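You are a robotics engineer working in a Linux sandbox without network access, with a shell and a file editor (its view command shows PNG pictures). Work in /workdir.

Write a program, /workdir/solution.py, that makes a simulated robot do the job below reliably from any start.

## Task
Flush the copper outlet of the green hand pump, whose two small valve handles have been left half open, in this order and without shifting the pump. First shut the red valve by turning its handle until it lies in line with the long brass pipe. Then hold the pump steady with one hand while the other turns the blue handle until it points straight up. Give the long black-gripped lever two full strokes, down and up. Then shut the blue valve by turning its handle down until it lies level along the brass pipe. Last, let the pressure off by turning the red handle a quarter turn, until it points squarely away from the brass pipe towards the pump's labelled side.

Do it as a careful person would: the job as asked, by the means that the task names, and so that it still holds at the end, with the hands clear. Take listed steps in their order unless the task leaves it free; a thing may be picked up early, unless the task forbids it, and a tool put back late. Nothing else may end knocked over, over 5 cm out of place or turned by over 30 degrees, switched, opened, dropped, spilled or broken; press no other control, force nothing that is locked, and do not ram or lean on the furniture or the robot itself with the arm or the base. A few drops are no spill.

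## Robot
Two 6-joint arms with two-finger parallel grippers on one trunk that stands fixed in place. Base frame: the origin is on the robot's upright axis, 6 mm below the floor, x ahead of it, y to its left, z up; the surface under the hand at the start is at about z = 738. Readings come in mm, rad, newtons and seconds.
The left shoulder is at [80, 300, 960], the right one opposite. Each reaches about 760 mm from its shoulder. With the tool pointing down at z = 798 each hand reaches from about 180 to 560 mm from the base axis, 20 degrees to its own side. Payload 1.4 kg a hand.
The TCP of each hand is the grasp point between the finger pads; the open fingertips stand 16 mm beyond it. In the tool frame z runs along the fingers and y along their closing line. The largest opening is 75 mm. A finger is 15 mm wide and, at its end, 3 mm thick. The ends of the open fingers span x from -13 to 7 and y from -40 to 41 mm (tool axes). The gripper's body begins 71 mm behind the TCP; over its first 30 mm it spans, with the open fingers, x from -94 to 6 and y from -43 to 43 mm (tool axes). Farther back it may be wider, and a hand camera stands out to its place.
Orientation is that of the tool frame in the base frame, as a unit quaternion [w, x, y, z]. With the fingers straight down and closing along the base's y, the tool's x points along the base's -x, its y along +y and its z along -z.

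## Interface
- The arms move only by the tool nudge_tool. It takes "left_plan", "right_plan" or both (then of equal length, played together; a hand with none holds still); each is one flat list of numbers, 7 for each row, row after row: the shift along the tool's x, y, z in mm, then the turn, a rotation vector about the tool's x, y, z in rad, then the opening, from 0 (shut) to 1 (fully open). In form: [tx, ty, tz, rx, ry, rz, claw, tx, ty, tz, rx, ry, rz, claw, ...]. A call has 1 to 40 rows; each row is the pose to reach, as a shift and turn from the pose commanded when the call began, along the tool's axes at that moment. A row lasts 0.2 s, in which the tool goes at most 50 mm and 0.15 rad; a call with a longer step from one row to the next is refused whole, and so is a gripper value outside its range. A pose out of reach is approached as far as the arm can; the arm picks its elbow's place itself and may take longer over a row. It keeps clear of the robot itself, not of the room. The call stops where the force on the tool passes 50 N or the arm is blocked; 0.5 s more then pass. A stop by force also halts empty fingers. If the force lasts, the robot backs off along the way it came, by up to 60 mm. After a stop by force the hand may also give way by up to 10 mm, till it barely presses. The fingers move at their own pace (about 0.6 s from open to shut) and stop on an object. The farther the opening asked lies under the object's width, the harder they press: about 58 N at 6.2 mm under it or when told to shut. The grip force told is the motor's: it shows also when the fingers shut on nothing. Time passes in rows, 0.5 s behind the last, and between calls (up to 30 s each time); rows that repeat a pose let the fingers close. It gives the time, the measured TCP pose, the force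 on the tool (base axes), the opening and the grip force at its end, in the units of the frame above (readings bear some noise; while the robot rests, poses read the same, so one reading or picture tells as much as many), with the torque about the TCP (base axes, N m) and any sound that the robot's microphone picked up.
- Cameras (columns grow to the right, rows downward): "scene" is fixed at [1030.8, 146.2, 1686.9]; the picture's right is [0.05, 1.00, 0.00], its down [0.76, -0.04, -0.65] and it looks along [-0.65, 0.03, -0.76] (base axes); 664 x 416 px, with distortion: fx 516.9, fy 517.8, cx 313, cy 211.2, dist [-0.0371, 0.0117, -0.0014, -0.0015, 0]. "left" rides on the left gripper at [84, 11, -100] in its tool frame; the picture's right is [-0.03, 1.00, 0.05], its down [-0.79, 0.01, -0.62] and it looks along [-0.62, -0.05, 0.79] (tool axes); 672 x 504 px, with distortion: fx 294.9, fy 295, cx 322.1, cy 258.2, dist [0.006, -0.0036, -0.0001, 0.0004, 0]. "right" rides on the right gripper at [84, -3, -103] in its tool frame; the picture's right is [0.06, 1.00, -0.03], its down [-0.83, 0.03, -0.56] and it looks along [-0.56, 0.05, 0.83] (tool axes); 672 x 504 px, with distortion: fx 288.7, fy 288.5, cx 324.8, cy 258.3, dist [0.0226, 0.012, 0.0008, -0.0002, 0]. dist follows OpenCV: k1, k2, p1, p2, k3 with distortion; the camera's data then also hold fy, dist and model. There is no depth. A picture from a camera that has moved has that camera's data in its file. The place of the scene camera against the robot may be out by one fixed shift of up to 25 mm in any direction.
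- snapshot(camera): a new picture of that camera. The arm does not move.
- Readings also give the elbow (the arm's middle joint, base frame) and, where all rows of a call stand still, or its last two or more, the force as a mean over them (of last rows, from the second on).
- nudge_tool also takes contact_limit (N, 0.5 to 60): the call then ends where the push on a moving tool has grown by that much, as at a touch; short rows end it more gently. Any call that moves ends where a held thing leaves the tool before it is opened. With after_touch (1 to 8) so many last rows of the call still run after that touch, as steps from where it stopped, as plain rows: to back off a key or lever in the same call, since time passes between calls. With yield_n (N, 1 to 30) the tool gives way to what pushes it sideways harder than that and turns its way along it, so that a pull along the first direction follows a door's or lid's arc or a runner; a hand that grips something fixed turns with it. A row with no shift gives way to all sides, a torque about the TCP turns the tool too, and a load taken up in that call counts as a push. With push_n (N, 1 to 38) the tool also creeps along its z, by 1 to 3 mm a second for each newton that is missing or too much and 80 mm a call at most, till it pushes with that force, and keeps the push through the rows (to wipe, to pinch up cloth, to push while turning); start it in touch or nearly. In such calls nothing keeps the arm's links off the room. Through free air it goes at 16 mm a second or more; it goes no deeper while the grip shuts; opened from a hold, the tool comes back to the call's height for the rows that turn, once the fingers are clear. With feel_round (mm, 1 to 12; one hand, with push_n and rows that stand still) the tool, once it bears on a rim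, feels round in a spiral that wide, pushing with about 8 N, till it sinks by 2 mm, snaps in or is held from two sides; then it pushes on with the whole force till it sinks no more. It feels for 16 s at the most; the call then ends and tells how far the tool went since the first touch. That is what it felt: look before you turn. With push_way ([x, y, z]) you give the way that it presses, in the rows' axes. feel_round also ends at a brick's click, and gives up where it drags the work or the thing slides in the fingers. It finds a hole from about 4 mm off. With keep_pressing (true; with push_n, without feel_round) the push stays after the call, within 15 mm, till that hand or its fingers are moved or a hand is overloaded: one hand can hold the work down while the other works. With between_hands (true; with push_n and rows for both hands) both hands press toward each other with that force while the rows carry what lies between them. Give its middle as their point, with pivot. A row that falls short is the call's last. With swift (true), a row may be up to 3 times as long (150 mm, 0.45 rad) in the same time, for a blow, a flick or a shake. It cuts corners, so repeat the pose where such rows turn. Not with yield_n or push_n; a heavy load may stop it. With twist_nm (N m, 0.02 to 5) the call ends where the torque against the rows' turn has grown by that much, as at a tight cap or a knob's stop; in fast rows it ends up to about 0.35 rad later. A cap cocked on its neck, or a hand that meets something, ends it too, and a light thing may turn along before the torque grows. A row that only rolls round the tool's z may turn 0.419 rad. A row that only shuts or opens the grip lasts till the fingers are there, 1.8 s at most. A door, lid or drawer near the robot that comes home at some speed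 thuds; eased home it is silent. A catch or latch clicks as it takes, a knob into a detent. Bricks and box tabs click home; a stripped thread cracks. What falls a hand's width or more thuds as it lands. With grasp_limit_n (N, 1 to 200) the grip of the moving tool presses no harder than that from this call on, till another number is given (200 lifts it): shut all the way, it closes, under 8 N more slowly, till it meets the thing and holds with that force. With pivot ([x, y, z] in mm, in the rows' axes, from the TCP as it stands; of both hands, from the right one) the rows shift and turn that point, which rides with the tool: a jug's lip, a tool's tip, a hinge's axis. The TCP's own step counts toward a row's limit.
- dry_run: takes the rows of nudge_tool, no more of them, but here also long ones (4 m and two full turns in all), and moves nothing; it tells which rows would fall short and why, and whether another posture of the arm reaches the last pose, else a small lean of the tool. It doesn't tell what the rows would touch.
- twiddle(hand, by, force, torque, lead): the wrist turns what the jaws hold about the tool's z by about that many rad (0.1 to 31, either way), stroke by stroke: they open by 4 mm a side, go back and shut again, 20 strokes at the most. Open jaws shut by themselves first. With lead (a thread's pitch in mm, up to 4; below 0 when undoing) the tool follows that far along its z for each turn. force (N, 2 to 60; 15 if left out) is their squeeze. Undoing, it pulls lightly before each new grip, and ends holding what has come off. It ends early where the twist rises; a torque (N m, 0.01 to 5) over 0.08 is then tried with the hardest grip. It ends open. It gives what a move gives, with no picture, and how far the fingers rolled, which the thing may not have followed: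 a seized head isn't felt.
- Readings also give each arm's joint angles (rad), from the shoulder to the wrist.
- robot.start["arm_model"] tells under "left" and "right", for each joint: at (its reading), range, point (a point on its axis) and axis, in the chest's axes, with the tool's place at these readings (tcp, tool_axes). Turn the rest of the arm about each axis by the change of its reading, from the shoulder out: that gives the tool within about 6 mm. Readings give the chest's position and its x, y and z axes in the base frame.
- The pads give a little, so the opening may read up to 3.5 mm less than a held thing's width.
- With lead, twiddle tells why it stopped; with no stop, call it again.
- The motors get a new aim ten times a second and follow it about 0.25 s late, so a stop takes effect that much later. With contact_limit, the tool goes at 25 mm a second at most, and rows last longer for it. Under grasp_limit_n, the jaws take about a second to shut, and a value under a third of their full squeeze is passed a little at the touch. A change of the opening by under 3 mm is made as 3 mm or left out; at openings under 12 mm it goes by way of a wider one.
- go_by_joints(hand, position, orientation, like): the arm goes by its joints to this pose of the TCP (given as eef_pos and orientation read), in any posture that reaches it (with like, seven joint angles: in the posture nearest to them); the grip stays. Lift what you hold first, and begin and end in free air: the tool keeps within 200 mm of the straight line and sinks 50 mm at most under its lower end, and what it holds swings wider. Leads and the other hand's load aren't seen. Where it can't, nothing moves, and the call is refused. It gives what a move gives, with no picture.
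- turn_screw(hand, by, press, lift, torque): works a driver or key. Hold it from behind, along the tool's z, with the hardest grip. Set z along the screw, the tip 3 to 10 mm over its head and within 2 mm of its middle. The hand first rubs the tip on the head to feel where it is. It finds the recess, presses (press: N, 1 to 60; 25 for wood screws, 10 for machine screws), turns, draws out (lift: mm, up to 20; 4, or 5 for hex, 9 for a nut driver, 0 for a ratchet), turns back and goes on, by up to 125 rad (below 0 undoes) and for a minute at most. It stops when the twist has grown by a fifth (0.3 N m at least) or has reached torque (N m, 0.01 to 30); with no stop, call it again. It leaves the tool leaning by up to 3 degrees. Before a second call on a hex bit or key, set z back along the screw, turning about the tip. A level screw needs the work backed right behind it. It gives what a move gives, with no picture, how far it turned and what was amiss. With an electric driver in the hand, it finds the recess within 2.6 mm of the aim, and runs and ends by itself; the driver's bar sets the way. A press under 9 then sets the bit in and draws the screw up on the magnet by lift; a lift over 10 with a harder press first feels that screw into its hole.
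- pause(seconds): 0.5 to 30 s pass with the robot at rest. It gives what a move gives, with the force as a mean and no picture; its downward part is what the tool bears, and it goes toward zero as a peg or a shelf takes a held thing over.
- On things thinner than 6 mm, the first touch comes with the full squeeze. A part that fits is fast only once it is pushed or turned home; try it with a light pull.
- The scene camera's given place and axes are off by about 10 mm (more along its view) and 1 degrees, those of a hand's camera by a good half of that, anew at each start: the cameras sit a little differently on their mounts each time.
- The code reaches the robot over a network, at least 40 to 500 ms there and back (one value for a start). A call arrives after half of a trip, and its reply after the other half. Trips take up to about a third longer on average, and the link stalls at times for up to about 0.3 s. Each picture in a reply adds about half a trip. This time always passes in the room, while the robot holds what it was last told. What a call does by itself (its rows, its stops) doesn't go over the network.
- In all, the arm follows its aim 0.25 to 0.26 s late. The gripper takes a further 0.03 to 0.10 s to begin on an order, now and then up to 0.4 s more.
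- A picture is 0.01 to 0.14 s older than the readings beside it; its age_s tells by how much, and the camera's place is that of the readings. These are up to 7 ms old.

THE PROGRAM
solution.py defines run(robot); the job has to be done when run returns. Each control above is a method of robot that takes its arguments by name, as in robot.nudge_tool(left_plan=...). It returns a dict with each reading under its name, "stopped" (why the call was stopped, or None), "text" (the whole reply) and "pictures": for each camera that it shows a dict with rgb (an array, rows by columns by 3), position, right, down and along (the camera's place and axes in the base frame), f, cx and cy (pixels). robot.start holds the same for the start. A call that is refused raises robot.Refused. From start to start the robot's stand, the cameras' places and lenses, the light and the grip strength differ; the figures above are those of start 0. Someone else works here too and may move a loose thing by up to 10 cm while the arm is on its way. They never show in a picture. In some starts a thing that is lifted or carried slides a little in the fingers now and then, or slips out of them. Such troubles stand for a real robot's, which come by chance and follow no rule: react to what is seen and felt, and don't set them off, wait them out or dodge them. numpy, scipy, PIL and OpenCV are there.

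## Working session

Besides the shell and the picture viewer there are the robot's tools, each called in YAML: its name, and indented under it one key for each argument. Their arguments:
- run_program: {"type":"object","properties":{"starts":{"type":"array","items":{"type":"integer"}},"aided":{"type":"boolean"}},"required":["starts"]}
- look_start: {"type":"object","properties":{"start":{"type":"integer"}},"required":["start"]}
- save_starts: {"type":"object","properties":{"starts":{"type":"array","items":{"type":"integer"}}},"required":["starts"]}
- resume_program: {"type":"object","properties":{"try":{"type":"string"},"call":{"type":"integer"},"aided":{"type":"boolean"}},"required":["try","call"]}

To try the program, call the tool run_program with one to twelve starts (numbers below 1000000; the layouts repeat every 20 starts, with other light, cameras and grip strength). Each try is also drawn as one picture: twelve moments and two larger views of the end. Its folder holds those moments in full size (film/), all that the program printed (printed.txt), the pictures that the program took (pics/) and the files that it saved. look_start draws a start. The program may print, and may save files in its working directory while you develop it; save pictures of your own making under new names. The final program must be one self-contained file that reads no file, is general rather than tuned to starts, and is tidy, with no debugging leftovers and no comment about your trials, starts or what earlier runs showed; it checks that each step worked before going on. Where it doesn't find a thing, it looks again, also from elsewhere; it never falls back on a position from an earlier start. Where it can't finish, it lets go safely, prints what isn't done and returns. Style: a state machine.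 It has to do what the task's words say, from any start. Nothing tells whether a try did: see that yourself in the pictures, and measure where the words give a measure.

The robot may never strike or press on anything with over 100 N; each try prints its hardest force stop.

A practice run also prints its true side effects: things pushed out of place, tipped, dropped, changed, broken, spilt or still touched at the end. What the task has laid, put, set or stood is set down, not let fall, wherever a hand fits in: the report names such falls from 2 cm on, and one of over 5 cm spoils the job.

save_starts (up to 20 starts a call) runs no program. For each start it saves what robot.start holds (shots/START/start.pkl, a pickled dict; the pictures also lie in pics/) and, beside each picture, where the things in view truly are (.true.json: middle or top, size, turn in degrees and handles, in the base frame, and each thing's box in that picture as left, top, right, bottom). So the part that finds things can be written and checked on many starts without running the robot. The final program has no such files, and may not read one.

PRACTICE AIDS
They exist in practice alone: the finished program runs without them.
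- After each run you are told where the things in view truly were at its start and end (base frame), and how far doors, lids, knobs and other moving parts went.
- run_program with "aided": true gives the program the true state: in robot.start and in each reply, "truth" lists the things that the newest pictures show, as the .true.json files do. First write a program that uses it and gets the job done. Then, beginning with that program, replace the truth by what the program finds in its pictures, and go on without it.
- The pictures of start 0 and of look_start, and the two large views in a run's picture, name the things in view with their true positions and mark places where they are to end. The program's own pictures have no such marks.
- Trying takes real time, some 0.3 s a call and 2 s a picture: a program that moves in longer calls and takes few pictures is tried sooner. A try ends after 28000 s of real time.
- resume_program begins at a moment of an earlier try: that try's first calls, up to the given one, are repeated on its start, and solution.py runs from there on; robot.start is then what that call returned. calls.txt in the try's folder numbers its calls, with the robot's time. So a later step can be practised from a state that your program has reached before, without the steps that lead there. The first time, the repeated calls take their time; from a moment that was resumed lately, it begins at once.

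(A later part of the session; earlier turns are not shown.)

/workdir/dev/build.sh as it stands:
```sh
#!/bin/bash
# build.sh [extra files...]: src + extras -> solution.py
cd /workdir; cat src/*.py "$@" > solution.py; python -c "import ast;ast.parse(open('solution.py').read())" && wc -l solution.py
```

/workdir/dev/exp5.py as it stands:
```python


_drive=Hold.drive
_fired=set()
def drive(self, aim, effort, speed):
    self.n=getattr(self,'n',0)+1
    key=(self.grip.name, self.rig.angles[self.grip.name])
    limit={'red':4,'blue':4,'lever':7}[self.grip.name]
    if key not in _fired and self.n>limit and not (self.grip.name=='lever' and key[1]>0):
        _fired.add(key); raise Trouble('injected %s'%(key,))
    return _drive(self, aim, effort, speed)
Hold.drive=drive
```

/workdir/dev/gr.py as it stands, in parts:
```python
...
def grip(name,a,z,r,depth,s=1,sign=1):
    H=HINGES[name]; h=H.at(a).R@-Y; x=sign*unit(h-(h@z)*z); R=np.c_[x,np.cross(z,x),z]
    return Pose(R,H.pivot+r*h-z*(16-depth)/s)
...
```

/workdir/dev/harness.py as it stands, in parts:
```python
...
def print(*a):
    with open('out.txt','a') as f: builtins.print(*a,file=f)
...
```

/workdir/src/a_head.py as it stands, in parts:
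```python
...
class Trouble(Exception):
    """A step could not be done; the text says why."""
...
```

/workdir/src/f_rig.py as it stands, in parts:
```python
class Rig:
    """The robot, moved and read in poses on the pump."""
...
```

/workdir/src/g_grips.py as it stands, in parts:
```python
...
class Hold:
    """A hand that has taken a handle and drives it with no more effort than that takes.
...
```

```bash
cd /workdir && python dev/sum.py 018
```

```text
== 018_start12
 r=45.0 b=44.0 l=35.6
red2 at[-2,0,-1]lag4 |ABORT n4 end28.4 true 31 ld0.8/0.8 gap16-16 z0..1 F8 !!Could not shut the red valve: injected ('red', 0.0). r=32.0 b=44.0 l=35.6
red2 at[-2,-2,3]lag3 | n12 end-8.2 true -0 ld0.8/1.1 gap16-17 z2..4 F6 r=0.0 hold[0,0,0]lag4 51.1
blue0 at[0,-1,0]lag4 |ABORT n4 end62.3 true 61 ld0.8/0.9 gap15-16 z-2..-1 F8 !!Could not open the blue valve: injected ('blue', 90.0). r=0.0 b=61.0 l=35.6 hold[0,0,0]lag4 51.1
blue0 at[0,0,0]lag3 | n8 end91.4 true 90 ld0.9/1.5 gap14-15 z-2..-1 F9 b=89.0 l=36.0
lever3 at[1,1,0]lag8 |ABORT n7 end9.1 true 10 ld5.4/7.1 gap34-45 z-2..1 F13 !!Could not give the lever two strokes: injected ('lever', 0.0). r=-1.0 b=89.0 l=36.0 l=36.0
lever3 at[1,1,1]lag6 {#203 heard: thud} | n11 end-2.2 true 0 ld4.5/7.0 gap34-45 z-2..4 F14 | n15 end38.9 true 36 ld4.5/7.6 gap34-45 z3..6 F17 {#230 heard: thud} | n14 end-3.1 true 0 ld4.2/7.3 gap33-45 z-1..6 F13 | n14 end38.9 true 36 ld2.2/6.3 gap33-46 z3..6 F14 l=36.0 hold[1,-1,0]lag4 51.1
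blue0 at[1,-1,-1]lag4 |ABORT n4 end71.8 true 74 ld0.9/1.1 gap14-15 z-1..-1 F7 !!Could not shut the blue valve: injected ('blue', 0.0). r=1.0 b=74.0 l=36.0 hold[1,0,0]lag4 51.1
blue0 at[-2,0,-1]lag5 | n15 end-5.3 true -0 ld0.9/1.2 gap15-17 z-2..-0 F6 b=0.0
red8 at[0,2,0]lag7 |ABORT n4 end17.0 true 12 ld0.9/1.0 gap16-17 z1..4 F8 !!Could not open the red valve: injected ('red', 90.0). r=13.0 b=1.0 l=36.0
red8 at[2,1,2]lag5 | n15 end96.6 true 90 ld0.9/1.3 gap14-17 z-2..4 F8 r=90.0 DONE  minmatch [0.4, 71.0] [0.44, 127.0]
== 018_start3
 r=44.0 l=35.6 b=44.0
red0 at[0,0,-1]lag5 |ABORT n4 end15.5 true 16 ld0.3/0.3 gap14-14 z0..2 F5 !!Could not shut the red valve: injected ('red', 0.0). r=None r=16.0 l=36.0 b=44.0
red0 at[0,-3,1]lag4 | n8 end-2.5 true -0 ld0.7/1.1 gap14-14 z1..3 F5 r=2.0 hold[1,0,0]lag3 46.6
blue0 at[0,0,0]lag5 |ABORT n4 end61.9 true 62 ld0.8/0.9 gap13-14 z-1..-0 F9 !!Could not open the blue valve: injected ('blue', 90.0). r=2.0 l=35.6 b=61.0 hold[-3,-1,-1]lag4 46.6
blue0 at[1,0,-1]lag6 | n7 end90.9 true 90 ld0.9/1.2 gap13-13 z-2..-1 F11 b=88.0 l=36.0
lever0 at[0,1,-1]lag5 |ABORT n7 end9.5 true 10 ld2.2/3.6 gap34-45 z-4..1 F6 !!Could not give the lever two strokes: injected ('lever', 0.0). r=2.0 l=36.0 b=89.0 l=36.0
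lever0 at[1,-2,1]lag6 {#205 heard: thud} | n14 end-3.6 true 0 ld3.0/6.0 gap33-44 z-3..2 F10 | n15 end39.8 true 36 ld2.0/5.8 gap33-46 z0..6 F15 {#235 heard: thud} | n15 end-3.5 true 0 ld3.2/6.0 gap33-45 z-2..2 F10 | n15 end39.7 true 36 ld2.0/5.0 gap33-45 z0..5 F13 l=36.0 hold[0,0,0]lag3 46.6
blue0 at[0,0,0]lag7 |ABORT n4 end72.2 true 74 ld0.9/0.9 gap13-13 z0..1 F4 !!Could not shut the blue valve: injected ('blue', 0.0). r=3.0 l=35.6 b=73.0 hold[-1,0,0]lag3 46.4
blue0 at[2,0,-1]lag6 | n16 end-5.7 true -0 ld0.9/1.5 gap13-15 z-2..0 F6 b=0.0
red8 at[-2,0,-1]lag3 |ABORT n4 end30.1 true 30 ld0.2/0.2 gap14-14 z-0..1 F4 !!Could not open the red valve: injected ('red', 90.0). r=29.0 l=35.6 b=0.0
red8 at[1,-2,-1]lag4 | n10 end91.3 true 90 ld0.2/0.8 gap13-14 z-0..2 F6 r=89.0 DONE  minmatch [0.38, 147.0] [0.5, 186.0]
```

```bash
cd /workdir && cat > dev/exp6.py <<'EOF'


_drive=Hold.drive
def drive(self, aim, effort, speed):
    if (self.grip.name, self.rig.angles[self.grip.name])==('lever',0.0): raise Trouble('injected for good')
    return _drive(self, aim, effort, speed)
Hold.drive=drive
_restate=Rig.restate
_shifts={1:(-40,80,0.15),3:(-30,-70,-0.1),5:(-50,40,0.0)}
def restate(self, arm):
    _restate(self, arm)
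    self.k=getattr(self,'k',0)+1
    if self.k in _shifts:
        self.belief.state[[0,1,3]]+=_shifts[self.k]; print('SHIFT',_shifts[self.k])
Rig.restate=restate
EOF
dev/build.sh dev/exp6.py dev/harness.py
```

```text
1216 solution.py
```

run_program:
  starts: [7]
  aided: true

```text
start 7: the program ran to its end; ended at 367 s after 236 calls; force stops 0; side effects: none; picture: runs/019_start7/film.png
truly, at the start (base frame, mm): red release valve middle [591.0, 100.0, 891.0], turned to 45.0 degrees (shut 0.0, open 90.0); green test pump middle [654.0, 77.0, 848.0], turned -91.0 degrees; blue stub valve middle [584.0, -48.0, 917.0], turned to 45.0 degrees (shut 0.0, open 90.0); pump lever middle [692.0, 72.0, 1038.0], turned to -0.0 degrees (shut 0.0, open 36.0); narrow waste elbow middle [444.0, -339.0, 750.0], turned -17.0 degrees; wide waste elbow middle [535.0, -340.0, 752.0], turned -61.0 degrees; pump gauge needle middle [601.0, 200.0, 925.0], turned to 0.0 degrees (shut 0.0, open 270.0); waste pipe adaptor middle [549.0, -446.0, 751.0], turned -92.0 degrees; swept waste tee middle [594.0, -398.0, 752.0], turned -57.0 degrees; swept waste bend middle [465.0, -517.0, 753.0], turned -119.0 degrees; small clip jaw middle [671.0, 315.0, 765.0], turned to -5.0 degrees (shut -5.0, open 20.0); small clip jaw middle [657.0, -328.0, 737.0], turned to -5.0 degrees (shut -5.0, open 20.0); small double pipe clip middle [659.0, -356.0, 737.0], turned -67.0 degrees; front right small clip lid middle [679.0, 314.0, 772.0], turned to -0.0 degrees (shut 0.0, open 150.0); small loose clip left lid middle [666.0, -334.0, 737.0], turned to -0.0 degrees (shut 0.0, open 150.0); valve cap middle [595.0, -518.0, 767.0], turned -91.0 degrees
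truly, at the end (base frame, mm): red release valve middle [608.0, 92.0, 891.0], turned to 0.0 degrees (shut 0.0, open 90.0); green test pump middle [654.0, 77.0, 848.0], turned -91.0 degrees; blue stub valve middle [584.0, -26.0, 926.0], turned to 90.0 degrees (shut 0.0, open 90.0); pump lever middle [692.0, 72.0, 1038.0], turned to -0.0 degrees (shut 0.0, open 36.0); pump gauge needle middle [601.0, 200.0, 925.0], turned to 0.0 degrees (shut 0.0, open 270.0); brass blanking cap middle [607.0, 50.0, 896.0], turned -91.0 degrees; narrow waste elbow middle [444.0, -339.0, 750.0], turned -17.0 degrees; pump piston middle [694.0, 176.0, 920.0], slid to 0.0 (shut 0.0, open 39.0)
truly, parts that move: red release valve turns from 0 (shut) to 90 (open) degrees: 45 at the start, -0 to 45 on the way, 0 at the end; blue stub valve turns from 0 (shut) to 90 (open) degrees: 45 at the start, 44.9 to 90 on the way, 90 at the end; pump lever turns from 0 (shut) to 36 (open) degrees: -0 at the start, -0 to -0 on the way, -0 at the end; pump gauge needle turns from 0 (shut) to 270 (open) degrees: 0 at the start, 0 to 0 on the way, 0 at the end; small clip jaw turns from -5 (shut) to 20 (open) degrees: -5 at the start, -5 to -5 on the way, -5 at the end; small clip jaw turns from -5 (shut) to 20 (open) degrees: -5 at the start, -5 to -5 on the way, -5 at the end; front right small clip lid turns from 0 (shut) to 150 (open) degrees: -0 at the start, -0 to -0 on the way, -0 at the end; small loose clip left lid turns from 0 (shut) to 150 (open) degrees: -0 at the start, -0 to -0 on the way, -0 at the end
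```

```bash
cd /workdir && python dev/sum.py 019; dev/build.sh; tail -5 solution.py; grep -n "harness\|pickle\|open(" solution.py
```

```text
== 019_start7
 r=44.0 l=36.0 b=45.0 !!SHIFT (-40, 80, 0.15) R72/9 !!  SURPRISE !!Could not shut the red valve: the pump is not where it was. r=44.0 l=35.6 b=45.0
red0 at[2,-1,0]lag3 | n8 end-1.3 true -0 ld0.2/0.5 gap14-14 z1..4 F8 r=0.0 !!SHIFT (-30, -70, -0.1) R58/6 !!  SURPRISE !!Could not open the blue valve: the pump is not where it was. r=0.0 l=35.6 b=45.0 hold[-1,1,-1]lag3 46.8 !!SHIFT (-50, 40, 0.0) R65/0 !!  SURPRISE !!Could not open the blue valve: the pump is not where it was. r=0.0 l=35.6 b=44.0 hold[-1,2,0]lag3 46.8
blue0 at[-1,1,0]lag4 | n9 end91.4 true 90 ld0.8/1.3 gap13-14 z-2..-1 F9 b=89.0 l=36.0
lever0 at[0,-5,0]lag6 !!Could not give the lever two strokes: injected for good. r=0.0 l=36.0 b=89.0 l=36.0
lever0 at[-2,2,1]lag5 !!Could not give the lever two strokes: injected for good. r=0.0 l=36.0 b=89.0 l=36.0
lever0 at[-2,-2,0]lag7 !!Could not give the lever two strokes: injected for good. r=0.0 l=36.0 b=89.0 l=36.0
lever0 at[-1,-2,0]lag6 !!Could not give the lever two strokes: injected for good. !!Not done: give the lever two strokes, shut the blue valve, open the red valve, take the hands clear.  minmatch [0.47, 99.0] [0.54, 210.0]
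1141 solution.py
        del self.at_pump[arm]


def run(robot):
    Job(robot).run()
```

run_program:
  starts: [1020,2041,3062,4083,5104,6125,7146,8167,9188,10209]

```text
start 1020: the program ran to its end; ended at 404 s after 246 calls; force stops 0; side effects: none; picture: runs/020_start1020/film.png
truly, at the start (base frame, mm): red release valve middle [568.0, 215.0, 902.0], turned to 45.0 degrees (shut 0.0, open 90.0); green test pump middle [634.0, 200.0, 858.0], turned -85.0 degrees; blue stub valve middle [579.0, 65.0, 927.0], turned to 45.0 degrees (shut 0.0, open 90.0); pump lever middle [672.0, 199.0, 1050.0], turned to -0.0 degrees (shut 0.0, open 36.0); narrow waste elbow middle [461.0, -205.0, 758.0], turned -25.0 degrees; wide waste elbow middle [565.0, -234.0, 761.0], turned -54.0 degrees; cream cleaner flip lid middle [440.0, 515.0, 940.0], turned to -0.0 degrees (shut 0.0, open 150.0); cream cleaner middle [440.0, 515.0, 837.0], turned 37.0 degrees; waste pipe adaptor middle [592.0, -339.0, 760.0], turned -85.0 degrees; brass blanking cap middle [590.0, 166.0, 906.0], turned -85.0 degrees; swept waste bend middle [540.0, -436.0, 761.0], turned -136.0 degrees; pump piston middle [662.0, 304.0, 931.0], slid to 0.0 (shut 0.0, open 39.0); swept waste tee middle [632.0, -286.0, 761.0], turned -50.0 degrees; large push-fit coupler collet middle [476.0, -531.0, 756.0], slid to -0.0 (shut 0.0, open 1.0); large push-fit coupler collar middle [491.0, -526.0, 756.0], turned to -0.0 degrees (shut 0.0, open 90.0); large push-fit coupler middle [509.0, -519.0, 756.0], turned 18.0 degrees
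truly, at the end (base frame, mm): red release valve middle [562.0, 235.0, 902.0], turned to 90.0 degrees (shut 0.0, open 90.0); green test pump middle [635.0, 199.0, 858.0], turned -88.0 degrees; blue stub valve middle [572.0, 58.0, 904.0], turned to -0.0 degrees (shut 0.0, open 90.0); pump lever middle [673.0, 196.0, 1050.0], turned to -0.0 degrees (shut 0.0, open 36.0); pump gauge needle middle [573.0, 320.0, 935.0], turned to 0.0 degrees (shut 0.0, open 270.0); brass blanking cap middle [589.0, 168.0, 906.0], turned -88.0 degrees; cream cleaner flip lid middle [440.0, 515.0, 940.0], turned to -0.0 degrees (shut 0.0, open 150.0); narrow waste elbow middle [461.0, -205.0, 758.0], turned -25.0 degrees; pump piston middle [670.0, 301.0, 931.0], slid to 0.0 (shut 0.0, open 39.0); wide waste elbow middle [565.0, -234.0, 761.0], turned -54.0 degrees
truly, parts that move: red release valve turns from 0 (shut) to 90 (open) degrees: 45 at the start, -0 to 90 on the way, 90 at the end; blue stub valve turns from 0 (shut) to 90 (open) degrees: 45 at the start, -0 to 90 on the way, -0 at the end; pump lever turns from 0 (shut) to 36 (open) degrees: -0 at the start, -0 to 36 on the way, -0 at the end; cream cleaner flip lid turns from 0 (shut) to 150 (open) degrees: -0 at the start, -0 to -0 on the way, -0 at the end; pump piston slides from 0 (shut) to 39 (open) mm: 0 at the start, 0 to 38.5 on the way, 0 at the end; large push-fit coupler collet slides from 0 (shut) to 1 (open) mm: -0 at the start, -0 to -0 on the way, -0 at the end; large push-fit coupler collar turns from 0 (shut) to 90 (open) degrees: -0 at the start, -0 to -0 on the way, -0 at the end; large push-fit coupler collar turns from 0 (shut) to 90 (open) degrees: -0 at the start, -0 to -0 on the way, -0 at the end
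Done: the outlet is flushed, the blue valve is shut and the red valve is open.

start 2041: the program ran to its end; ended at 363 s after 243 calls; force stops 0; side effects: none; picture: runs/020_start2041/film.png
truly, at the start (base frame, mm): red release valve middle [589.0, 53.0, 969.0], turned to 45.0 degrees (shut 0.0, open 90.0); green test pump middle [658.0, 31.0, 922.0], turned -89.0 degrees; blue stub valve middle [588.0, -108.0, 996.0], turned to 45.0 degrees (shut 0.0, open 90.0); pump lever middle [699.0, 27.0, 1128.0], turned to -0.0 degrees (shut 0.0, open 36.0); furniture polish can middle [482.0, -263.0, 894.0], turned -142.0 degrees; lid middle [482.0, -263.0, 989.0], turned -142.0 degrees; narrow waste elbow middle [449.0, -462.0, 815.0], turned -17.0 degrees; front right small clip lid middle [675.0, 290.0, 839.0], turned to -0.0 degrees (shut 0.0, open 150.0); wide waste elbow middle [549.0, -427.0, 818.0], turned -58.0 degrees; front left small clip lid middle [672.0, 434.0, 839.0], turned to -0.0 degrees (shut 0.0, open 150.0); wide waste pipe middle [483.0, 596.0, 815.0], turned -89.0 degrees; back right small clip lid middle [715.0, 290.0, 839.0], turned to -0.0 degrees (shut 0.0, open 150.0); long plastic pipe middle [713.0, 363.0, 830.0], turned -89.0 degrees; back left small clip lid middle [712.0, 435.0, 839.0], turned to -0.0 degrees (shut 0.0, open 150.0); pump piston middle [697.0, 140.0, 1000.0], slid to 0.0 (shut 0.0, open 42.0); pipe clip board middle [740.0, 363.0, 816.0], turned -89.0 degrees
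truly, at the end (base frame, mm): red release valve middle [581.0, 71.0, 969.0], turned to 90.0 degrees (shut 0.0, open 90.0); green test pump middle [658.0, 31.0, 922.0], turned -89.0 degrees; blue stub valve middle [588.0, -118.0, 972.0], turned to -0.0 degrees (shut 0.0, open 90.0); pump lever middle [699.0, 27.0, 1128.0], turned to -0.0 degrees (shut 0.0, open 36.0); lid middle [482.0, -263.0, 989.0], turned -142.0 degrees; furniture polish can middle [482.0, -263.0, 894.0], turned -142.0 degrees; pump gauge needle middle [595.0, 162.0, 1005.0], turned to 0.0 degrees (shut 0.0, open 270.0); brass blanking cap middle [609.0, -1.0, 973.0], turned -89.0 degrees; pump piston middle [697.0, 140.0, 1000.0], slid to 0.0 (shut 0.0, open 42.0); narrow waste elbow middle [449.0, -462.0, 815.0], turned -17.0 degrees
truly, parts that move: red release valve turns from 0 (shut) to 90 (open) degrees: 45 at the start, -0 to 90 on the way, 90 at the end; blue stub valve turns from 0 (shut) to 90 (open) degrees: 45 at the start, -0 to 90 on the way, -0 at the end; pump lever turns from 0 (shut) to 36 (open) degrees: -0 at the start, -0 to 36 on the way, -0 at the end; front right small clip lid turns from 0 (shut) to 150 (open) degrees: -0 at the start, -0 to -0 on the way, -0 at the end; front left small clip lid turns from 0 (shut) to 150 (open) degrees: -0 at the start, -0 to -0 on the way, -0 at the end; back right small clip lid turns from 0 (shut) to 150 (open) degrees: -0 at the start, -0 to -0 on the way, -0 at the end; back left small clip lid turns from 0 (shut) to 150 (open) degrees: -0 at the start, -0 to -0 on the way, -0 at the end; pump piston slides from 0 (shut) to 42 (open) mm: 0 at the start, 0 to 41.3 on the way, 0 at the end
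Done: the outlet is flushed, the blue valve is shut and the red valve is open.

start 3062: the program ran to its end; ended at 339 s after 242 calls; force stops 0; side effects: none; picture: runs/020_start3062/film.png
truly, at the start (base frame, mm): red release valve middle [595.0, 140.0, 876.0], turned to 45.0 degrees (shut 0.0, open 90.0); green test pump middle [658.0, 123.0, 834.0], turned -87.0 degrees; blue stub valve middle [599.0, -7.0, 901.0], turned to 45.0 degrees (shut 0.0, open 90.0); pump lever middle [696.0, 121.0, 1021.0], turned to -0.0 degrees (shut 0.0, open 36.0); lid middle [469.0, 449.0, 941.0], turned -98.0 degrees; narrow waste elbow middle [479.0, -295.0, 736.0], turned -15.0 degrees; cleaner bottle middle [469.0, 449.0, 833.0], turned -98.0 degrees; thick bleach bottle middle [523.0, -195.0, 840.0], turned 69.0 degrees; lid middle [523.0, -195.0, 954.0], turned 69.0 degrees; wide waste elbow middle [576.0, -298.0, 738.0], turned -56.0 degrees; waste pipe adaptor middle [598.0, -401.0, 738.0], turned -87.0 degrees; swept waste bend middle [524.0, -494.0, 739.0], turned -137.0 degrees; swept waste tee middle [639.0, -351.0, 738.0], turned -52.0 degrees; small clip jaw middle [655.0, 359.0, 751.0], turned to -5.0 degrees (shut -5.0, open 20.0); front right small clip lid middle [664.0, 359.0, 757.0], turned to -0.0 degrees (shut 0.0, open 150.0); brass blanking cap middle [615.0, 92.0, 880.0], turned -87.0 degrees
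truly, at the end (base frame, mm): red release valve middle [587.0, 157.0, 876.0], turned to 90.0 degrees (shut 0.0, open 90.0); green test pump middle [658.0, 123.0, 834.0], turned -87.0 degrees; blue stub valve middle [599.0, -15.0, 879.0], turned to -0.0 degrees (shut 0.0, open 90.0); pump lever middle [696.0, 121.0, 1021.0], turned to -0.0 degrees (shut 0.0, open 36.0); lid middle [523.0, -195.0, 954.0], turned 69.0 degrees; lid middle [469.0, 449.0, 941.0], turned -98.0 degrees; pump gauge needle middle [596.0, 240.0, 909.0], turned to 0.0 degrees (shut 0.0, open 270.0); thick bleach bottle middle [523.0, -195.0, 840.0], turned 69.0 degrees; brass blanking cap middle [614.0, 92.0, 880.0], turned -87.0 degrees; cleaner bottle middle [469.0, 449.0, 833.0], turned -98.0 degrees; pump piston middle [690.0, 224.0, 905.0], slid to 0.0 (shut 0.0, open 39.0); narrow waste elbow middle [479.0, -295.0, 736.0], turned -15.0 degrees
truly, parts that move: red release valve turns from 0 (shut) to 90 (open) degrees: 45 at the start, -0 to 90 on the way, 90 at the end; blue stub valve turns from 0 (shut) to 90 (open) degrees: 45 at the start, -0 to 90 on the way, -0 at the end; pump lever turns from 0 (shut) to 36 (open) degrees: -0 at the start, -0 to 36 on the way, -0 at the end; small clip jaw turns from -5 (shut) to 20 (open) degrees: -5 at the start, -5 to -5 on the way, -5 at the end; front right small clip lid turns from 0 (shut) to 150 (open) degrees: -0 at the start, -0 to -0 on the way, -0 at the end; large push-fit coupler collet slides from 0 (shut) to 1 (open) mm: -0 at the start, -0 to -0 on the way, -0 at the end; large push-fit coupler collar turns from 0 (shut) to 90 (open) degrees: 0 at the start, 0 to 0 on the way, 0 at the end; large push-fit coupler collar turns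 from 0 (shut) to 90 (open) degrees: 0 at the start, 0 to 0 on the way, 0 at the end
Done: the outlet is flushed, the blue valve is shut and the red valve is open.

start 4083: the program ran to its end; ended at 351 s after 238 calls; force stops 0; side effects: none; picture: runs/020_start4083/film.png
truly, at the start (base frame, mm): red release valve middle [605.0, 176.0, 875.0], turned to 45.0 degrees (shut 0.0, open 90.0); green test pump middle [669.0, 161.0, 832.0], turned -85.0 degrees; blue stub valve middle [615.0, 29.0, 900.0], turned to 45.0 degrees (shut 0.0, open 90.0); pump lever middle [707.0, 160.0, 1021.0], turned to -0.0 degrees (shut 0.0, open 36.0); narrow waste elbow middle [510.0, -274.0, 734.0], turned -30.0 degrees; lid middle [514.0, 462.0, 940.0], turned -47.0 degrees; cleaner bottle middle [514.0, 462.0, 831.0], turned -47.0 degrees; lid middle [567.0, -164.0, 893.0], turned 151.0 degrees; furniture polish can middle [567.0, -164.0, 806.0], turned 151.0 degrees; swept waste bend middle [541.0, -431.0, 737.0], turned -162.0 degrees; wide waste elbow middle [601.0, -265.0, 737.0], turned -54.0 degrees; waste pipe adaptor middle [627.0, -367.0, 736.0], turned -85.0 degrees; brass blanking cap middle [627.0, 128.0, 879.0], turned -85.0 degrees; pump piston middle [698.0, 263.0, 903.0], slid to 0.0 (shut 0.0, open 39.0); small clip jaw middle [659.0, 397.0, 750.0], turned to -5.0 degrees (shut -5.0, open 20.0); front right small clip lid middle [667.0, 398.0, 756.0], turned to -0.0 degrees (shut 0.0, open 150.0)
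truly, at the end (base frame, mm): red release valve middle [596.0, 193.0, 875.0], turned to 90.0 degrees (shut 0.0, open 90.0); green test pump middle [668.0, 161.0, 832.0], turned -85.0 degrees; blue stub valve middle [613.0, 21.0, 878.0], turned to -0.0 degrees (shut 0.0, open 90.0); pump lever middle [706.0, 160.0, 1021.0], turned to -0.0 degrees (shut 0.0, open 36.0); lid middle [567.0, -164.0, 893.0], turned 151.0 degrees; lid middle [514.0, 462.0, 940.0], turned -47.0 degrees; pump gauge needle middle [603.0, 277.0, 908.0], turned to 0.0 degrees (shut 0.0, open 270.0); brass blanking cap middle [625.0, 129.0, 879.0], turned -85.0 degrees; furniture polish can middle [567.0, -164.0, 806.0], turned 151.0 degrees; cleaner bottle middle [514.0, 462.0, 831.0], turned -47.0 degrees
truly, parts that move: red release valve turns from 0 (shut) to 90 (open) degrees: 45 at the start, 0 to 90 on the way, 90 at the end; blue stub valve turns from 0 (shut) to 90 (open) degrees: 45 at the start, -0 to 90 on the way, -0 at the end; pump lever turns from 0 (shut) to 36 (open) degrees: -0 at the start, -0 to 36 on the way, -0 at the end; pump piston slides from 0 (shut) to 39 (open) mm: 0 at the start, 0 to 37.8 on the way, 0 at the end; small clip jaw turns from -5 (shut) to 20 (open) degrees: -5 at the start, -5 to -5 on the way, -5 at the end; front right small clip lid turns from 0 (shut) to 150 (open) degrees: -0 at the start, -0 to -0 on the way, -0 at the end; large push-fit coupler collet slides from 0 (shut) to 1 (open) mm: -0 at the start, -0 to -0 on the way, -0 at the end; large push-fit coupler collar turns from 0 (shut) to 90 (open) degrees: -0 at the start, -0 to -0 on the way, -0 at the end
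Done: the outlet is flushed, the blue valve is shut and the red valve is open.

start 5104: the program ran to its end; ended at 344 s after 251 calls; force stops 0; side effects: none; picture: runs/020_start5104/film.png
truly, at the start (base frame, mm): red release valve middle [557.0, 24.0, 965.0], turned to 45.0 degrees (shut 0.0, open 90.0); green test pump middle [624.0, -2.0, 918.0], turned -93.0 degrees; blue stub valve middle [544.0, -136.0, 993.0], turned to 45.0 degrees (shut 0.0, open 90.0); pump lever middle [665.0, -9.0, 1125.0], turned to -0.0 degrees (shut 0.0, open 36.0); narrow waste elbow middle [367.0, -411.0, 811.0], turned -38.0 degrees; wide waste elbow middle [481.0, -453.0, 814.0], turned -62.0 degrees; small clip jaw middle [651.0, 256.0, 828.0], turned to -5.0 degrees (shut -5.0, open 20.0); swept waste tee middle [543.0, -518.0, 813.0], turned -58.0 degrees; front right small clip lid middle [660.0, 255.0, 835.0], turned to -0.0 degrees (shut 0.0, open 150.0); small loose clip left lid middle [623.0, -450.0, 797.0], turned to -0.0 degrees (shut 0.0, open 150.0); small clip jaw middle [660.0, 401.0, 828.0], turned to -5.0 degrees (shut -5.0, open 20.0); small double pipe clip middle [615.0, -475.0, 797.0], turned -69.0 degrees; waste pipe adaptor middle [492.0, -568.0, 813.0], turned -93.0 degrees; wide waste pipe middle [491.0, 576.0, 811.0], turned -93.0 degrees; back right small clip lid middle [700.0, 253.0, 835.0], turned to -0.0 degrees (shut 0.0, open 150.0); long plastic pipe middle [704.0, 325.0, 826.0], turned -93.0 degrees
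truly, at the end (base frame, mm): red release valve middle [551.0, 44.0, 965.0], turned to 90.0 degrees (shut 0.0, open 90.0); green test pump middle [624.0, -2.0, 918.0], turned -94.0 degrees; blue stub valve middle [542.0, -146.0, 968.0], turned to -0.0 degrees (shut 0.0, open 90.0); pump lever middle [665.0, -9.0, 1125.0], turned to -0.0 degrees (shut 0.0, open 36.0); pump gauge needle middle [571.0, 134.0, 1001.0], turned to 0.0 degrees (shut 0.0, open 270.0); brass blanking cap middle [572.0, -30.0, 970.0], turned -94.0 degrees; narrow waste elbow middle [367.0, -411.0, 811.0], turned -38.0 degrees; pump piston middle [672.0, 104.0, 997.0], slid to 0.0 (shut 0.0, open 43.0); wide waste elbow middle [481.0, -453.0, 814.0], turned -62.0 degrees
truly, parts that move: red release valve turns from 0 (shut) to 90 (open) degrees: 45 at the start, -0 to 90 on the way, 90 at the end; blue stub valve turns from 0 (shut) to 90 (open) degrees: 45 at the start, -0 to 90 on the way, -0 at the end; pump lever turns from 0 (shut) to 36 (open) degrees: -0 at the start, -0 to 36 on the way, -0 at the end; small clip jaw turns from -5 (shut) to 20 (open) degrees: -5 at the start, -5 to -5 on the way, -5 at the end; front right small clip lid turns from 0 (shut) to 150 (open) degrees: -0 at the start, -0 to -0 on the way, -0 at the end; small loose clip left lid turns from 0 (shut) to 150 (open) degrees: -0 at the start, -0 to -0 on the way, -0 at the end; small clip jaw turns from -5 (shut) to 20 (open) degrees: -5 at the start, -5 to -5 on the way, -5 at the end; back right small clip lid turns from 0 (shut) to 150 (open) degrees: -0 at the start, -0 to -0 on the way, -0 at the end
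Done: the outlet is flushed, the blue valve is shut and the red valve is open.

start 6125: the program ran to its end; ended at 339 s after 244 calls; force stops 0; side effects: none; picture: runs/020_start6125/film.png
truly, at the start (base frame, mm): red release valve middle [574.0, 56.0, 967.0], turned to 45.0 degrees (shut 0.0, open 90.0); green test pump middle [639.0, 26.0, 920.0], turned -96.0 degrees; blue stub valve middle [552.0, -104.0, 994.0], turned to 45.0 degrees (shut 0.0, open 90.0); pump lever middle [680.0, 17.0, 1127.0], turned to -0.0 degrees (shut 0.0, open 36.0); narrow waste elbow middle [355.0, -347.0, 813.0], turned 1.0 degrees; wide waste elbow middle [473.0, -416.0, 816.0], turned -65.0 degrees; swept waste tee middle [531.0, -485.0, 815.0], turned -61.0 degrees; waste pipe adaptor middle [478.0, -532.0, 815.0], turned -96.0 degrees; small loose clip left lid middle [615.0, -421.0, 799.0], turned to -0.0 degrees (shut 0.0, open 150.0); small double pipe clip middle [606.0, -445.0, 799.0], turned -72.0 degrees; small clip jaw middle [679.0, 282.0, 830.0], turned to -5.0 degrees (shut -5.0, open 20.0); front right small clip lid middle [688.0, 281.0, 836.0], turned to -0.0 degrees (shut 0.0, open 150.0); swept waste bend middle [389.0, -606.0, 816.0], turned -130.0 degrees; clear pipe clip bag middle [710.0, -300.0, 823.0], turned -96.0 degrees; large double pipe clip middle [580.0, -567.0, 799.0], turned -69.0 degrees; back right small clip lid middle [728.0, 276.0, 836.0], turned to -0.0 degrees (shut 0.0, open 150.0)
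truly, at the end (base frame, mm): red release valve middle [568.0, 75.0, 967.0], turned to 90.0 degrees (shut 0.0, open 90.0); green test pump middle [639.0, 26.0, 920.0], turned -96.0 degrees; blue stub valve middle [550.0, -114.0, 970.0], turned to -0.0 degrees (shut 0.0, open 90.0); pump lever middle [680.0, 17.0, 1127.0], turned to -0.0 degrees (shut 0.0, open 36.0); pump gauge needle middle [593.0, 164.0, 1003.0], turned to 0.0 degrees (shut 0.0, open 270.0); narrow waste elbow middle [355.0, -347.0, 813.0], turned 1.0 degrees; brass blanking cap middle [586.0, 0.0, 972.0], turned -96.0 degrees; pump piston middle [692.0, 129.0, 998.0], slid to 0.0 (shut 0.0, open 42.0); wide waste elbow middle [473.0, -416.0, 816.0], turned -65.0 degrees
truly, parts that move: red release valve turns from 0 (shut) to 90 (open) degrees: 45 at the start, -0 to 90 on the way, 90 at the end; blue stub valve turns from 0 (shut) to 90 (open) degrees: 45 at the start, -0 to 90 on the way, -0 at the end; pump lever turns from 0 (shut) to 36 (open) degrees: -0 at the start, -0 to 36 on the way, -0 at the end; small loose clip left lid turns from 0 (shut) to 150 (open) degrees: -0 at the start, -0 to -0 on the way, -0 at the end; small clip jaw turns from -5 (shut) to 20 (open) degrees: -5 at the start, -5 to -5 on the way, -5 at the end; front right small clip lid turns from 0 (shut) to 150 (open) degrees: -0 at the start, -0 to -0 on the way, -0 at the end; back right small clip lid turns from 0 (shut) to 150 (open) degrees: -0 at the start, -0 to -0 on the way, -0 at the end; large clip jaw turns from -5 (shut) to 20 (open) degrees: -5 at the start, -5 to -5 on the way, -5 at the end
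Done: the outlet is flushed, the blue valve is shut and the red valve is open.

start 7146: the program ran to its end; ended at 363 s after 244 calls; force stops 0; side effects: none; picture: runs/020_start7146/film.png
truly, at the start (base frame, mm): red release valve middle [599.0, 124.0, 899.0], turned to 45.0 degrees (shut 0.0, open 90.0); green test pump middle [664.0, 106.0, 855.0], turned -87.0 degrees; blue stub valve middle [602.0, -26.0, 924.0], turned to 45.0 degrees (shut 0.0, open 90.0); pump lever middle [703.0, 104.0, 1048.0], turned to -0.0 degrees (shut 0.0, open 36.0); narrow waste elbow middle [459.0, -332.0, 755.0], turned -55.0 degrees; thick bleach bottle middle [491.0, 363.0, 861.0], turned -40.0 degrees; lid middle [491.0, 363.0, 978.0], turned -40.0 degrees; wide waste elbow middle [574.0, -325.0, 757.0], turned -57.0 degrees; waste pipe adaptor middle [596.0, -431.0, 756.0], turned -88.0 degrees; swept waste bend middle [504.0, -519.0, 758.0], turned -154.0 degrees; swept waste tee middle [638.0, -380.0, 757.0], turned -53.0 degrees; small clip jaw middle [697.0, -304.0, 741.0], turned to -5.0 degrees (shut -5.0, open 20.0); small double pipe clip middle [701.0, -332.0, 741.0], turned -63.0 degrees; valve cap middle [648.0, -501.0, 772.0], turned -87.0 degrees; small loose clip left lid middle [706.0, -309.0, 741.0], turned to -0.0 degrees (shut 0.0, open 150.0); air admittance valve middle [648.0, -501.0, 752.0], turned -87.0 degrees
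truly, at the end (base frame, mm): red release valve middle [591.0, 142.0, 899.0], turned to 90.0 degrees (shut 0.0, open 90.0); green test pump middle [664.0, 106.0, 855.0], turned -87.0 degrees; blue stub valve middle [603.0, -35.0, 901.0], turned to -0.0 degrees (shut 0.0, open 90.0); pump lever middle [703.0, 104.0, 1048.0], turned to -0.0 degrees (shut 0.0, open 36.0); lid middle [491.0, 363.0, 978.0], turned -40.0 degrees; pump gauge needle middle [602.0, 227.0, 932.0], turned to 0.0 degrees (shut 0.0, open 270.0); thick bleach bottle middle [491.0, 363.0, 861.0], turned -40.0 degrees; brass blanking cap middle [619.0, 75.0, 903.0], turned -87.0 degrees; narrow waste elbow middle [459.0, -332.0, 755.0], turned -55.0 degrees; pump piston middle [698.0, 209.0, 928.0], slid to 0.0 (shut 0.0, open 40.0)
truly, parts that move: red release valve turns from 0 (shut) to 90 (open) degrees: 45 at the start, -0 to 90 on the way, 90 at the end; blue stub valve turns from 0 (shut) to 90 (open) degrees: 45 at the start, -0 to 90 on the way, -0 at the end; pump lever turns from 0 (shut) to 36 (open) degrees: -0 at the start, -0 to 36 on the way, -0 at the end; small clip jaw turns from -5 (shut) to 20 (open) degrees: -5 at the start, -5 to -5 on the way, -5 at the end; small loose clip left lid turns from 0 (shut) to 150 (open) degrees: -0 at the start, -0 to -0 on the way, -0 at the end; large push-fit coupler collar turns from 0 (shut) to 90 (open) degrees: -0 at the start, -0 to -0 on the way, -0 at the end; pump piston slides from 0 (shut) to 40 (open) mm: 0 at the start, 0 to 38.7 on the way, 0 at the end; pump gauge needle turns from 0 (shut) to 270 (open) degrees: 0 at the start, 0 to 0 on the way, 0 at the end
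Done: the outlet is flushed, the blue valve is shut and the red valve is open.

start 8167: the program ran to its end; ended at 393 s after 242 calls; force stops 0; side effects: none; picture: runs/020_start8167/film.png
truly, at the start (base frame, mm): red release valve middle [591.0, 100.0, 891.0], turned to 45.0 degrees (shut 0.0, open 90.0); green test pump middle [654.0, 77.0, 848.0], turned -91.0 degrees; blue stub valve middle [584.0, -48.0, 917.0], turned to 45.0 degrees (shut 0.0, open 90.0); pump lever middle [692.0, 72.0, 1038.0], turned to -0.0 degrees (shut 0.0, open 36.0); narrow waste elbow middle [444.0, -339.0, 750.0], turned -17.0 degrees; wide waste elbow middle [535.0, -340.0, 752.0], turned -61.0 degrees; waste pipe adaptor middle [549.0, -446.0, 751.0], turned -92.0 degrees; swept waste tee middle [594.0, -398.0, 752.0], turned -57.0 degrees; swept waste bend middle [465.0, -517.0, 753.0], turned -119.0 degrees; small clip jaw middle [671.0, 315.0, 765.0], turned to -5.0 degrees (shut -5.0, open 20.0); small clip jaw middle [657.0, -328.0, 737.0], turned to -5.0 degrees (shut -5.0, open 20.0); front right small clip lid middle [679.0, 314.0, 772.0], turned to -0.0 degrees (shut 0.0, open 150.0); small double pipe clip middle [659.0, -356.0, 737.0], turned -67.0 degrees; small loose clip left lid middle [666.0, -334.0, 737.0], turned to -0.0 degrees (shut 0.0, open 150.0); valve cap middle [595.0, -518.0, 767.0], turned -91.0 degrees; pump piston middle [694.0, 176.0, 920.0], slid to 0.0 (shut 0.0, open 39.0)
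truly, at the end (base frame, mm): red release valve middle [585.0, 117.0, 891.0], turned to 90.0 degrees (shut 0.0, open 90.0); green test pump middle [654.0, 77.0, 848.0], turned -92.0 degrees; blue stub valve middle [583.0, -57.0, 894.0], turned to -0.0 degrees (shut 0.0, open 90.0); pump lever middle [691.0, 72.0, 1038.0], turned to -0.0 degrees (shut 0.0, open 36.0); pump gauge needle middle [601.0, 201.0, 925.0], turned to 0.0 degrees (shut 0.0, open 270.0); brass blanking cap middle [607.0, 50.0, 896.0], turned -92.0 degrees; narrow waste elbow middle [444.0, -339.0, 750.0], turned -17.0 degrees; pump piston middle [694.0, 176.0, 920.0], slid to 0.0 (shut 0.0, open 39.0)
truly, parts that move: red release valve turns from 0 (shut) to 90 (open) degrees: 45 at the start, -0 to 90 on the way, 90 at the end; blue stub valve turns from 0 (shut) to 90 (open) degrees: 45 at the start, -0 to 90 on the way, -0 at the end; pump lever turns from 0 (shut) to 36 (open) degrees: -0 at the start, -0 to 36 on the way, -0 at the end; small clip jaw turns from -5 (shut) to 20 (open) degrees: -5 at the start, -5 to -5 on the way, -5 at the end; small clip jaw turns from -5 (shut) to 20 (open) degrees: -5 at the start, -5 to -5 on the way, -5 at the end; front right small clip lid turns from 0 (shut) to 150 (open) degrees: -0 at the start, -0 to -0 on the way, -0 at the end; small loose clip left lid turns from 0 (shut) to 150 (open) degrees: -0 at the start, -0 to -0 on the way, -0 at the end; pump piston slides from 0 (shut) to 39 (open) mm: 0 at the start, 0 to 38.1 on the way, 0 at the end
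Done: the outlet is flushed, the blue valve is shut and the red valve is open.

start 9188: the program ran to its end; ended at 374 s after 249 calls; force stops 0; side effects: none; picture: runs/020_start9188/film.png
truly, at the start (base frame, mm): red release valve middle [626.0, 79.0, 904.0], turned to 45.0 degrees (shut 0.0, open 90.0); green test pump middle [688.0, 52.0, 861.0], turned -95.0 degrees; blue stub valve middle [609.0, -70.0, 930.0], turned to 45.0 degrees (shut 0.0, open 90.0); pump lever middle [726.0, 44.0, 1053.0], turned to -0.0 degrees (shut 0.0, open 36.0); cream cleaner middle [568.0, 324.0, 839.0], turned -45.0 degrees; cream cleaner flip lid middle [568.0, 324.0, 943.0], turned to -0.0 degrees (shut 0.0, open 150.0); narrow waste elbow middle [441.0, -370.0, 761.0], turned -18.0 degrees; lid middle [497.0, -235.0, 923.0], turned -169.0 degrees; furniture polish can middle [497.0, -235.0, 834.0], turned -169.0 degrees; wide waste elbow middle [540.0, -361.0, 763.0], turned -65.0 degrees; waste pipe adaptor middle [546.0, -469.0, 763.0], turned -95.0 degrees; swept waste bend middle [465.0, -546.0, 764.0], turned -99.0 degrees; swept waste tee middle [595.0, -424.0, 763.0], turned -60.0 degrees; brass blanking cap middle [639.0, 28.0, 909.0], turned -95.0 degrees; wide waste pipe middle [583.0, 594.0, 761.0], turned -95.0 degrees; pump piston middle [736.0, 149.0, 933.0], slid to 0.0 (shut 0.0, open 39.0)
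truly, at the end (base frame, mm): red release valve middle [621.0, 97.0, 904.0], turned to 90.0 degrees (shut 0.0, open 90.0); green test pump middle [688.0, 52.0, 861.0], turned -95.0 degrees; blue stub valve middle [608.0, -79.0, 907.0], turned to -0.0 degrees (shut 0.0, open 90.0); pump lever middle [726.0, 44.0, 1053.0], turned to -0.0 degrees (shut 0.0, open 36.0); lid middle [497.0, -235.0, 923.0], turned -169.0 degrees; cream cleaner flip lid middle [568.0, 324.0, 943.0], turned to -0.0 degrees (shut 0.0, open 150.0); furniture polish can middle [497.0, -235.0, 834.0], turned -169.0 degrees; pump gauge needle middle [643.0, 180.0, 938.0], turned to 0.0 degrees (shut 0.0, open 270.0); cream cleaner middle [568.0, 324.0, 839.0], turned -45.0 degrees; narrow waste elbow middle [441.0, -370.0, 761.0], turned -18.0 degrees; brass blanking cap middle [639.0, 28.0, 909.0], turned -95.0 degrees
truly, parts that move: red release valve turns from 0 (shut) to 90 (open) degrees: 45 at the start, -0 to 90 on the way, 90 at the end; blue stub valve turns from 0 (shut) to 90 (open) degrees: 45 at the start, -0 to 90 on the way, -0 at the end; pump lever turns from 0 (shut) to 36 (open) degrees: -0 at the start, -0 to 36 on the way, -0 at the end; cream cleaner flip lid turns from 0 (shut) to 150 (open) degrees: -0 at the start, -0 to -0 on the way, -0 at the end; pump piston slides from 0 (shut) to 39 (open) mm: 0 at the start, 0 to 38.5 on the way, 0 at the end; large push-fit coupler collar turns from 0 (shut) to 90 (open) degrees: -0 at the start, -0 to -0 on the way, -0 at the end; large push-fit coupler collar turns from 0 (shut) to 90 (open) degrees: -0 at the start, -0 to -0 on the way, -0 at the end; large push-fit coupler collet slides from 0 (shut) to 1 (open) mm: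 -0 at the start, -0 to -0 on the way, -0 at the end
Done: the outlet is flushed, the blue valve is shut and the red valve is open.

start 10209: the program ran to its end; ended at 349 s after 243 calls; force stops 0; side effects: none; picture: runs/020_start10209/film.png
truly, at the start (base frame, mm): red release valve middle [628.0, 77.0, 853.0], turned to 45.0 degrees (shut 0.0, open 90.0); green test pump middle [687.0, 52.0, 811.0], turned -95.0 degrees; blue stub valve middle [612.0, -66.0, 877.0], turned to 45.0 degrees (shut 0.0, open 90.0); pump lever middle [723.0, 45.0, 995.0], turned to -0.0 degrees (shut 0.0, open 36.0); narrow waste elbow middle [444.0, -314.0, 715.0], turned -22.0 degrees; wide waste elbow middle [550.0, -346.0, 718.0], turned -64.0 degrees; waste pipe adaptor middle [558.0, -449.0, 717.0], turned -95.0 degrees; swept waste tee middle [604.0, -406.0, 718.0], turned -60.0 degrees; swept waste bend middle [455.0, -530.0, 718.0], turned -127.0 degrees; small clip jaw middle [668.0, -341.0, 703.0], turned to -5.0 degrees (shut -5.0, open 20.0); small double pipe clip middle [669.0, -369.0, 703.0], turned -71.0 degrees; valve cap middle [598.0, -522.0, 732.0], turned -95.0 degrees; small loose clip left lid middle [677.0, -347.0, 703.0], turned to -0.0 degrees (shut 0.0, open 150.0); air admittance valve middle [598.0, -522.0, 713.0], turned -95.0 degrees; large push-fit elbow collet middle [544.0, -558.0, 713.0], slid to -0.0 (shut 0.0, open 1.0); small clip jaw middle [685.0, -390.0, 703.0], turned to -5.0 degrees (shut -5.0, open 20.0)
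truly, at the end (base frame, mm): red release valve middle [622.0, 94.0, 853.0], turned to 90.0 degrees (shut 0.0, open 90.0); green test pump middle [687.0, 52.0, 811.0], turned -95.0 degrees; blue stub valve middle [611.0, -75.0, 856.0], turned to 0.1 degrees (shut 0.0, open 90.0); pump lever middle [723.0, 45.0, 995.0], turned to -0.0 degrees (shut 0.0, open 36.0); pump gauge needle middle [642.0, 174.0, 885.0], turned to 0.0 degrees (shut 0.0, open 270.0); narrow waste elbow middle [444.0, -314.0, 715.0], turned -22.0 degrees
truly, parts that move: red release valve turns from 0 (shut) to 90 (open) degrees: 45 at the start, -0 to 90 on the way, 90 at the end; blue stub valve turns from 0 (shut) to 90 (open) degrees: 45 at the start, 0.1 to 90 on the way, 0.1 at the end; pump lever turns from 0 (shut) to 36 (open) degrees: -0 at the start, -0 to 36 on the way, -0 at the end; small clip jaw turns from -5 (shut) to 20 (open) degrees: -5 at the start, -5 to -5 on the way, -5 at the end; small loose clip left lid turns from 0 (shut) to 150 (open) degrees: -0 at the start, -0 to -0 on the way, -0 at the end; large push-fit elbow collet slides from 0 (shut) to 1 (open) mm: -0 at the start, -0 to -0 on the way, -0 at the end; small clip jaw turns from -5 (shut) to 20 (open) degrees: -5 at the start, -5 to -5 on the way, -5 at the end; pump gauge needle turns from 0 (shut) to 270 (open) degrees: 0 at the start, 0 to 0 on the way, 0 at the end
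Done: the outlet is flushed, the blue valve is shut and the red valve is open.
```

View /workdir/runs/020_start1020/film.png

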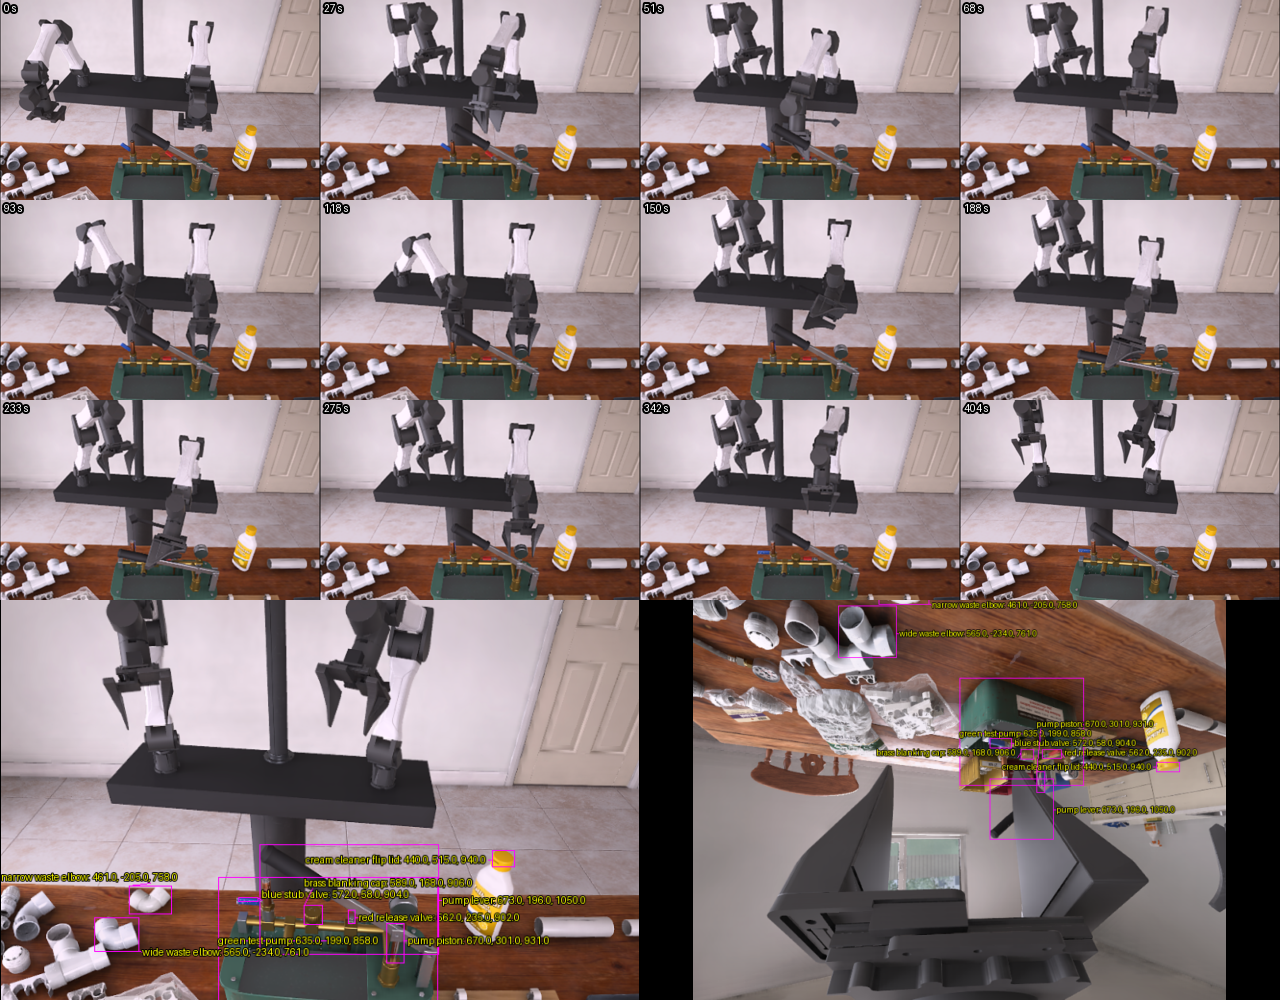

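```bash
cd /workdir && cp solution.py dev/solution_v020.py; cat runs/020_*/printed.txt | sort | uniq -c; dev/build.sh dev/harness.py
```

```text
     10 Done: the outlet is flushed, the blue valve is shut and the red valve is open.
1201 solution.py
```

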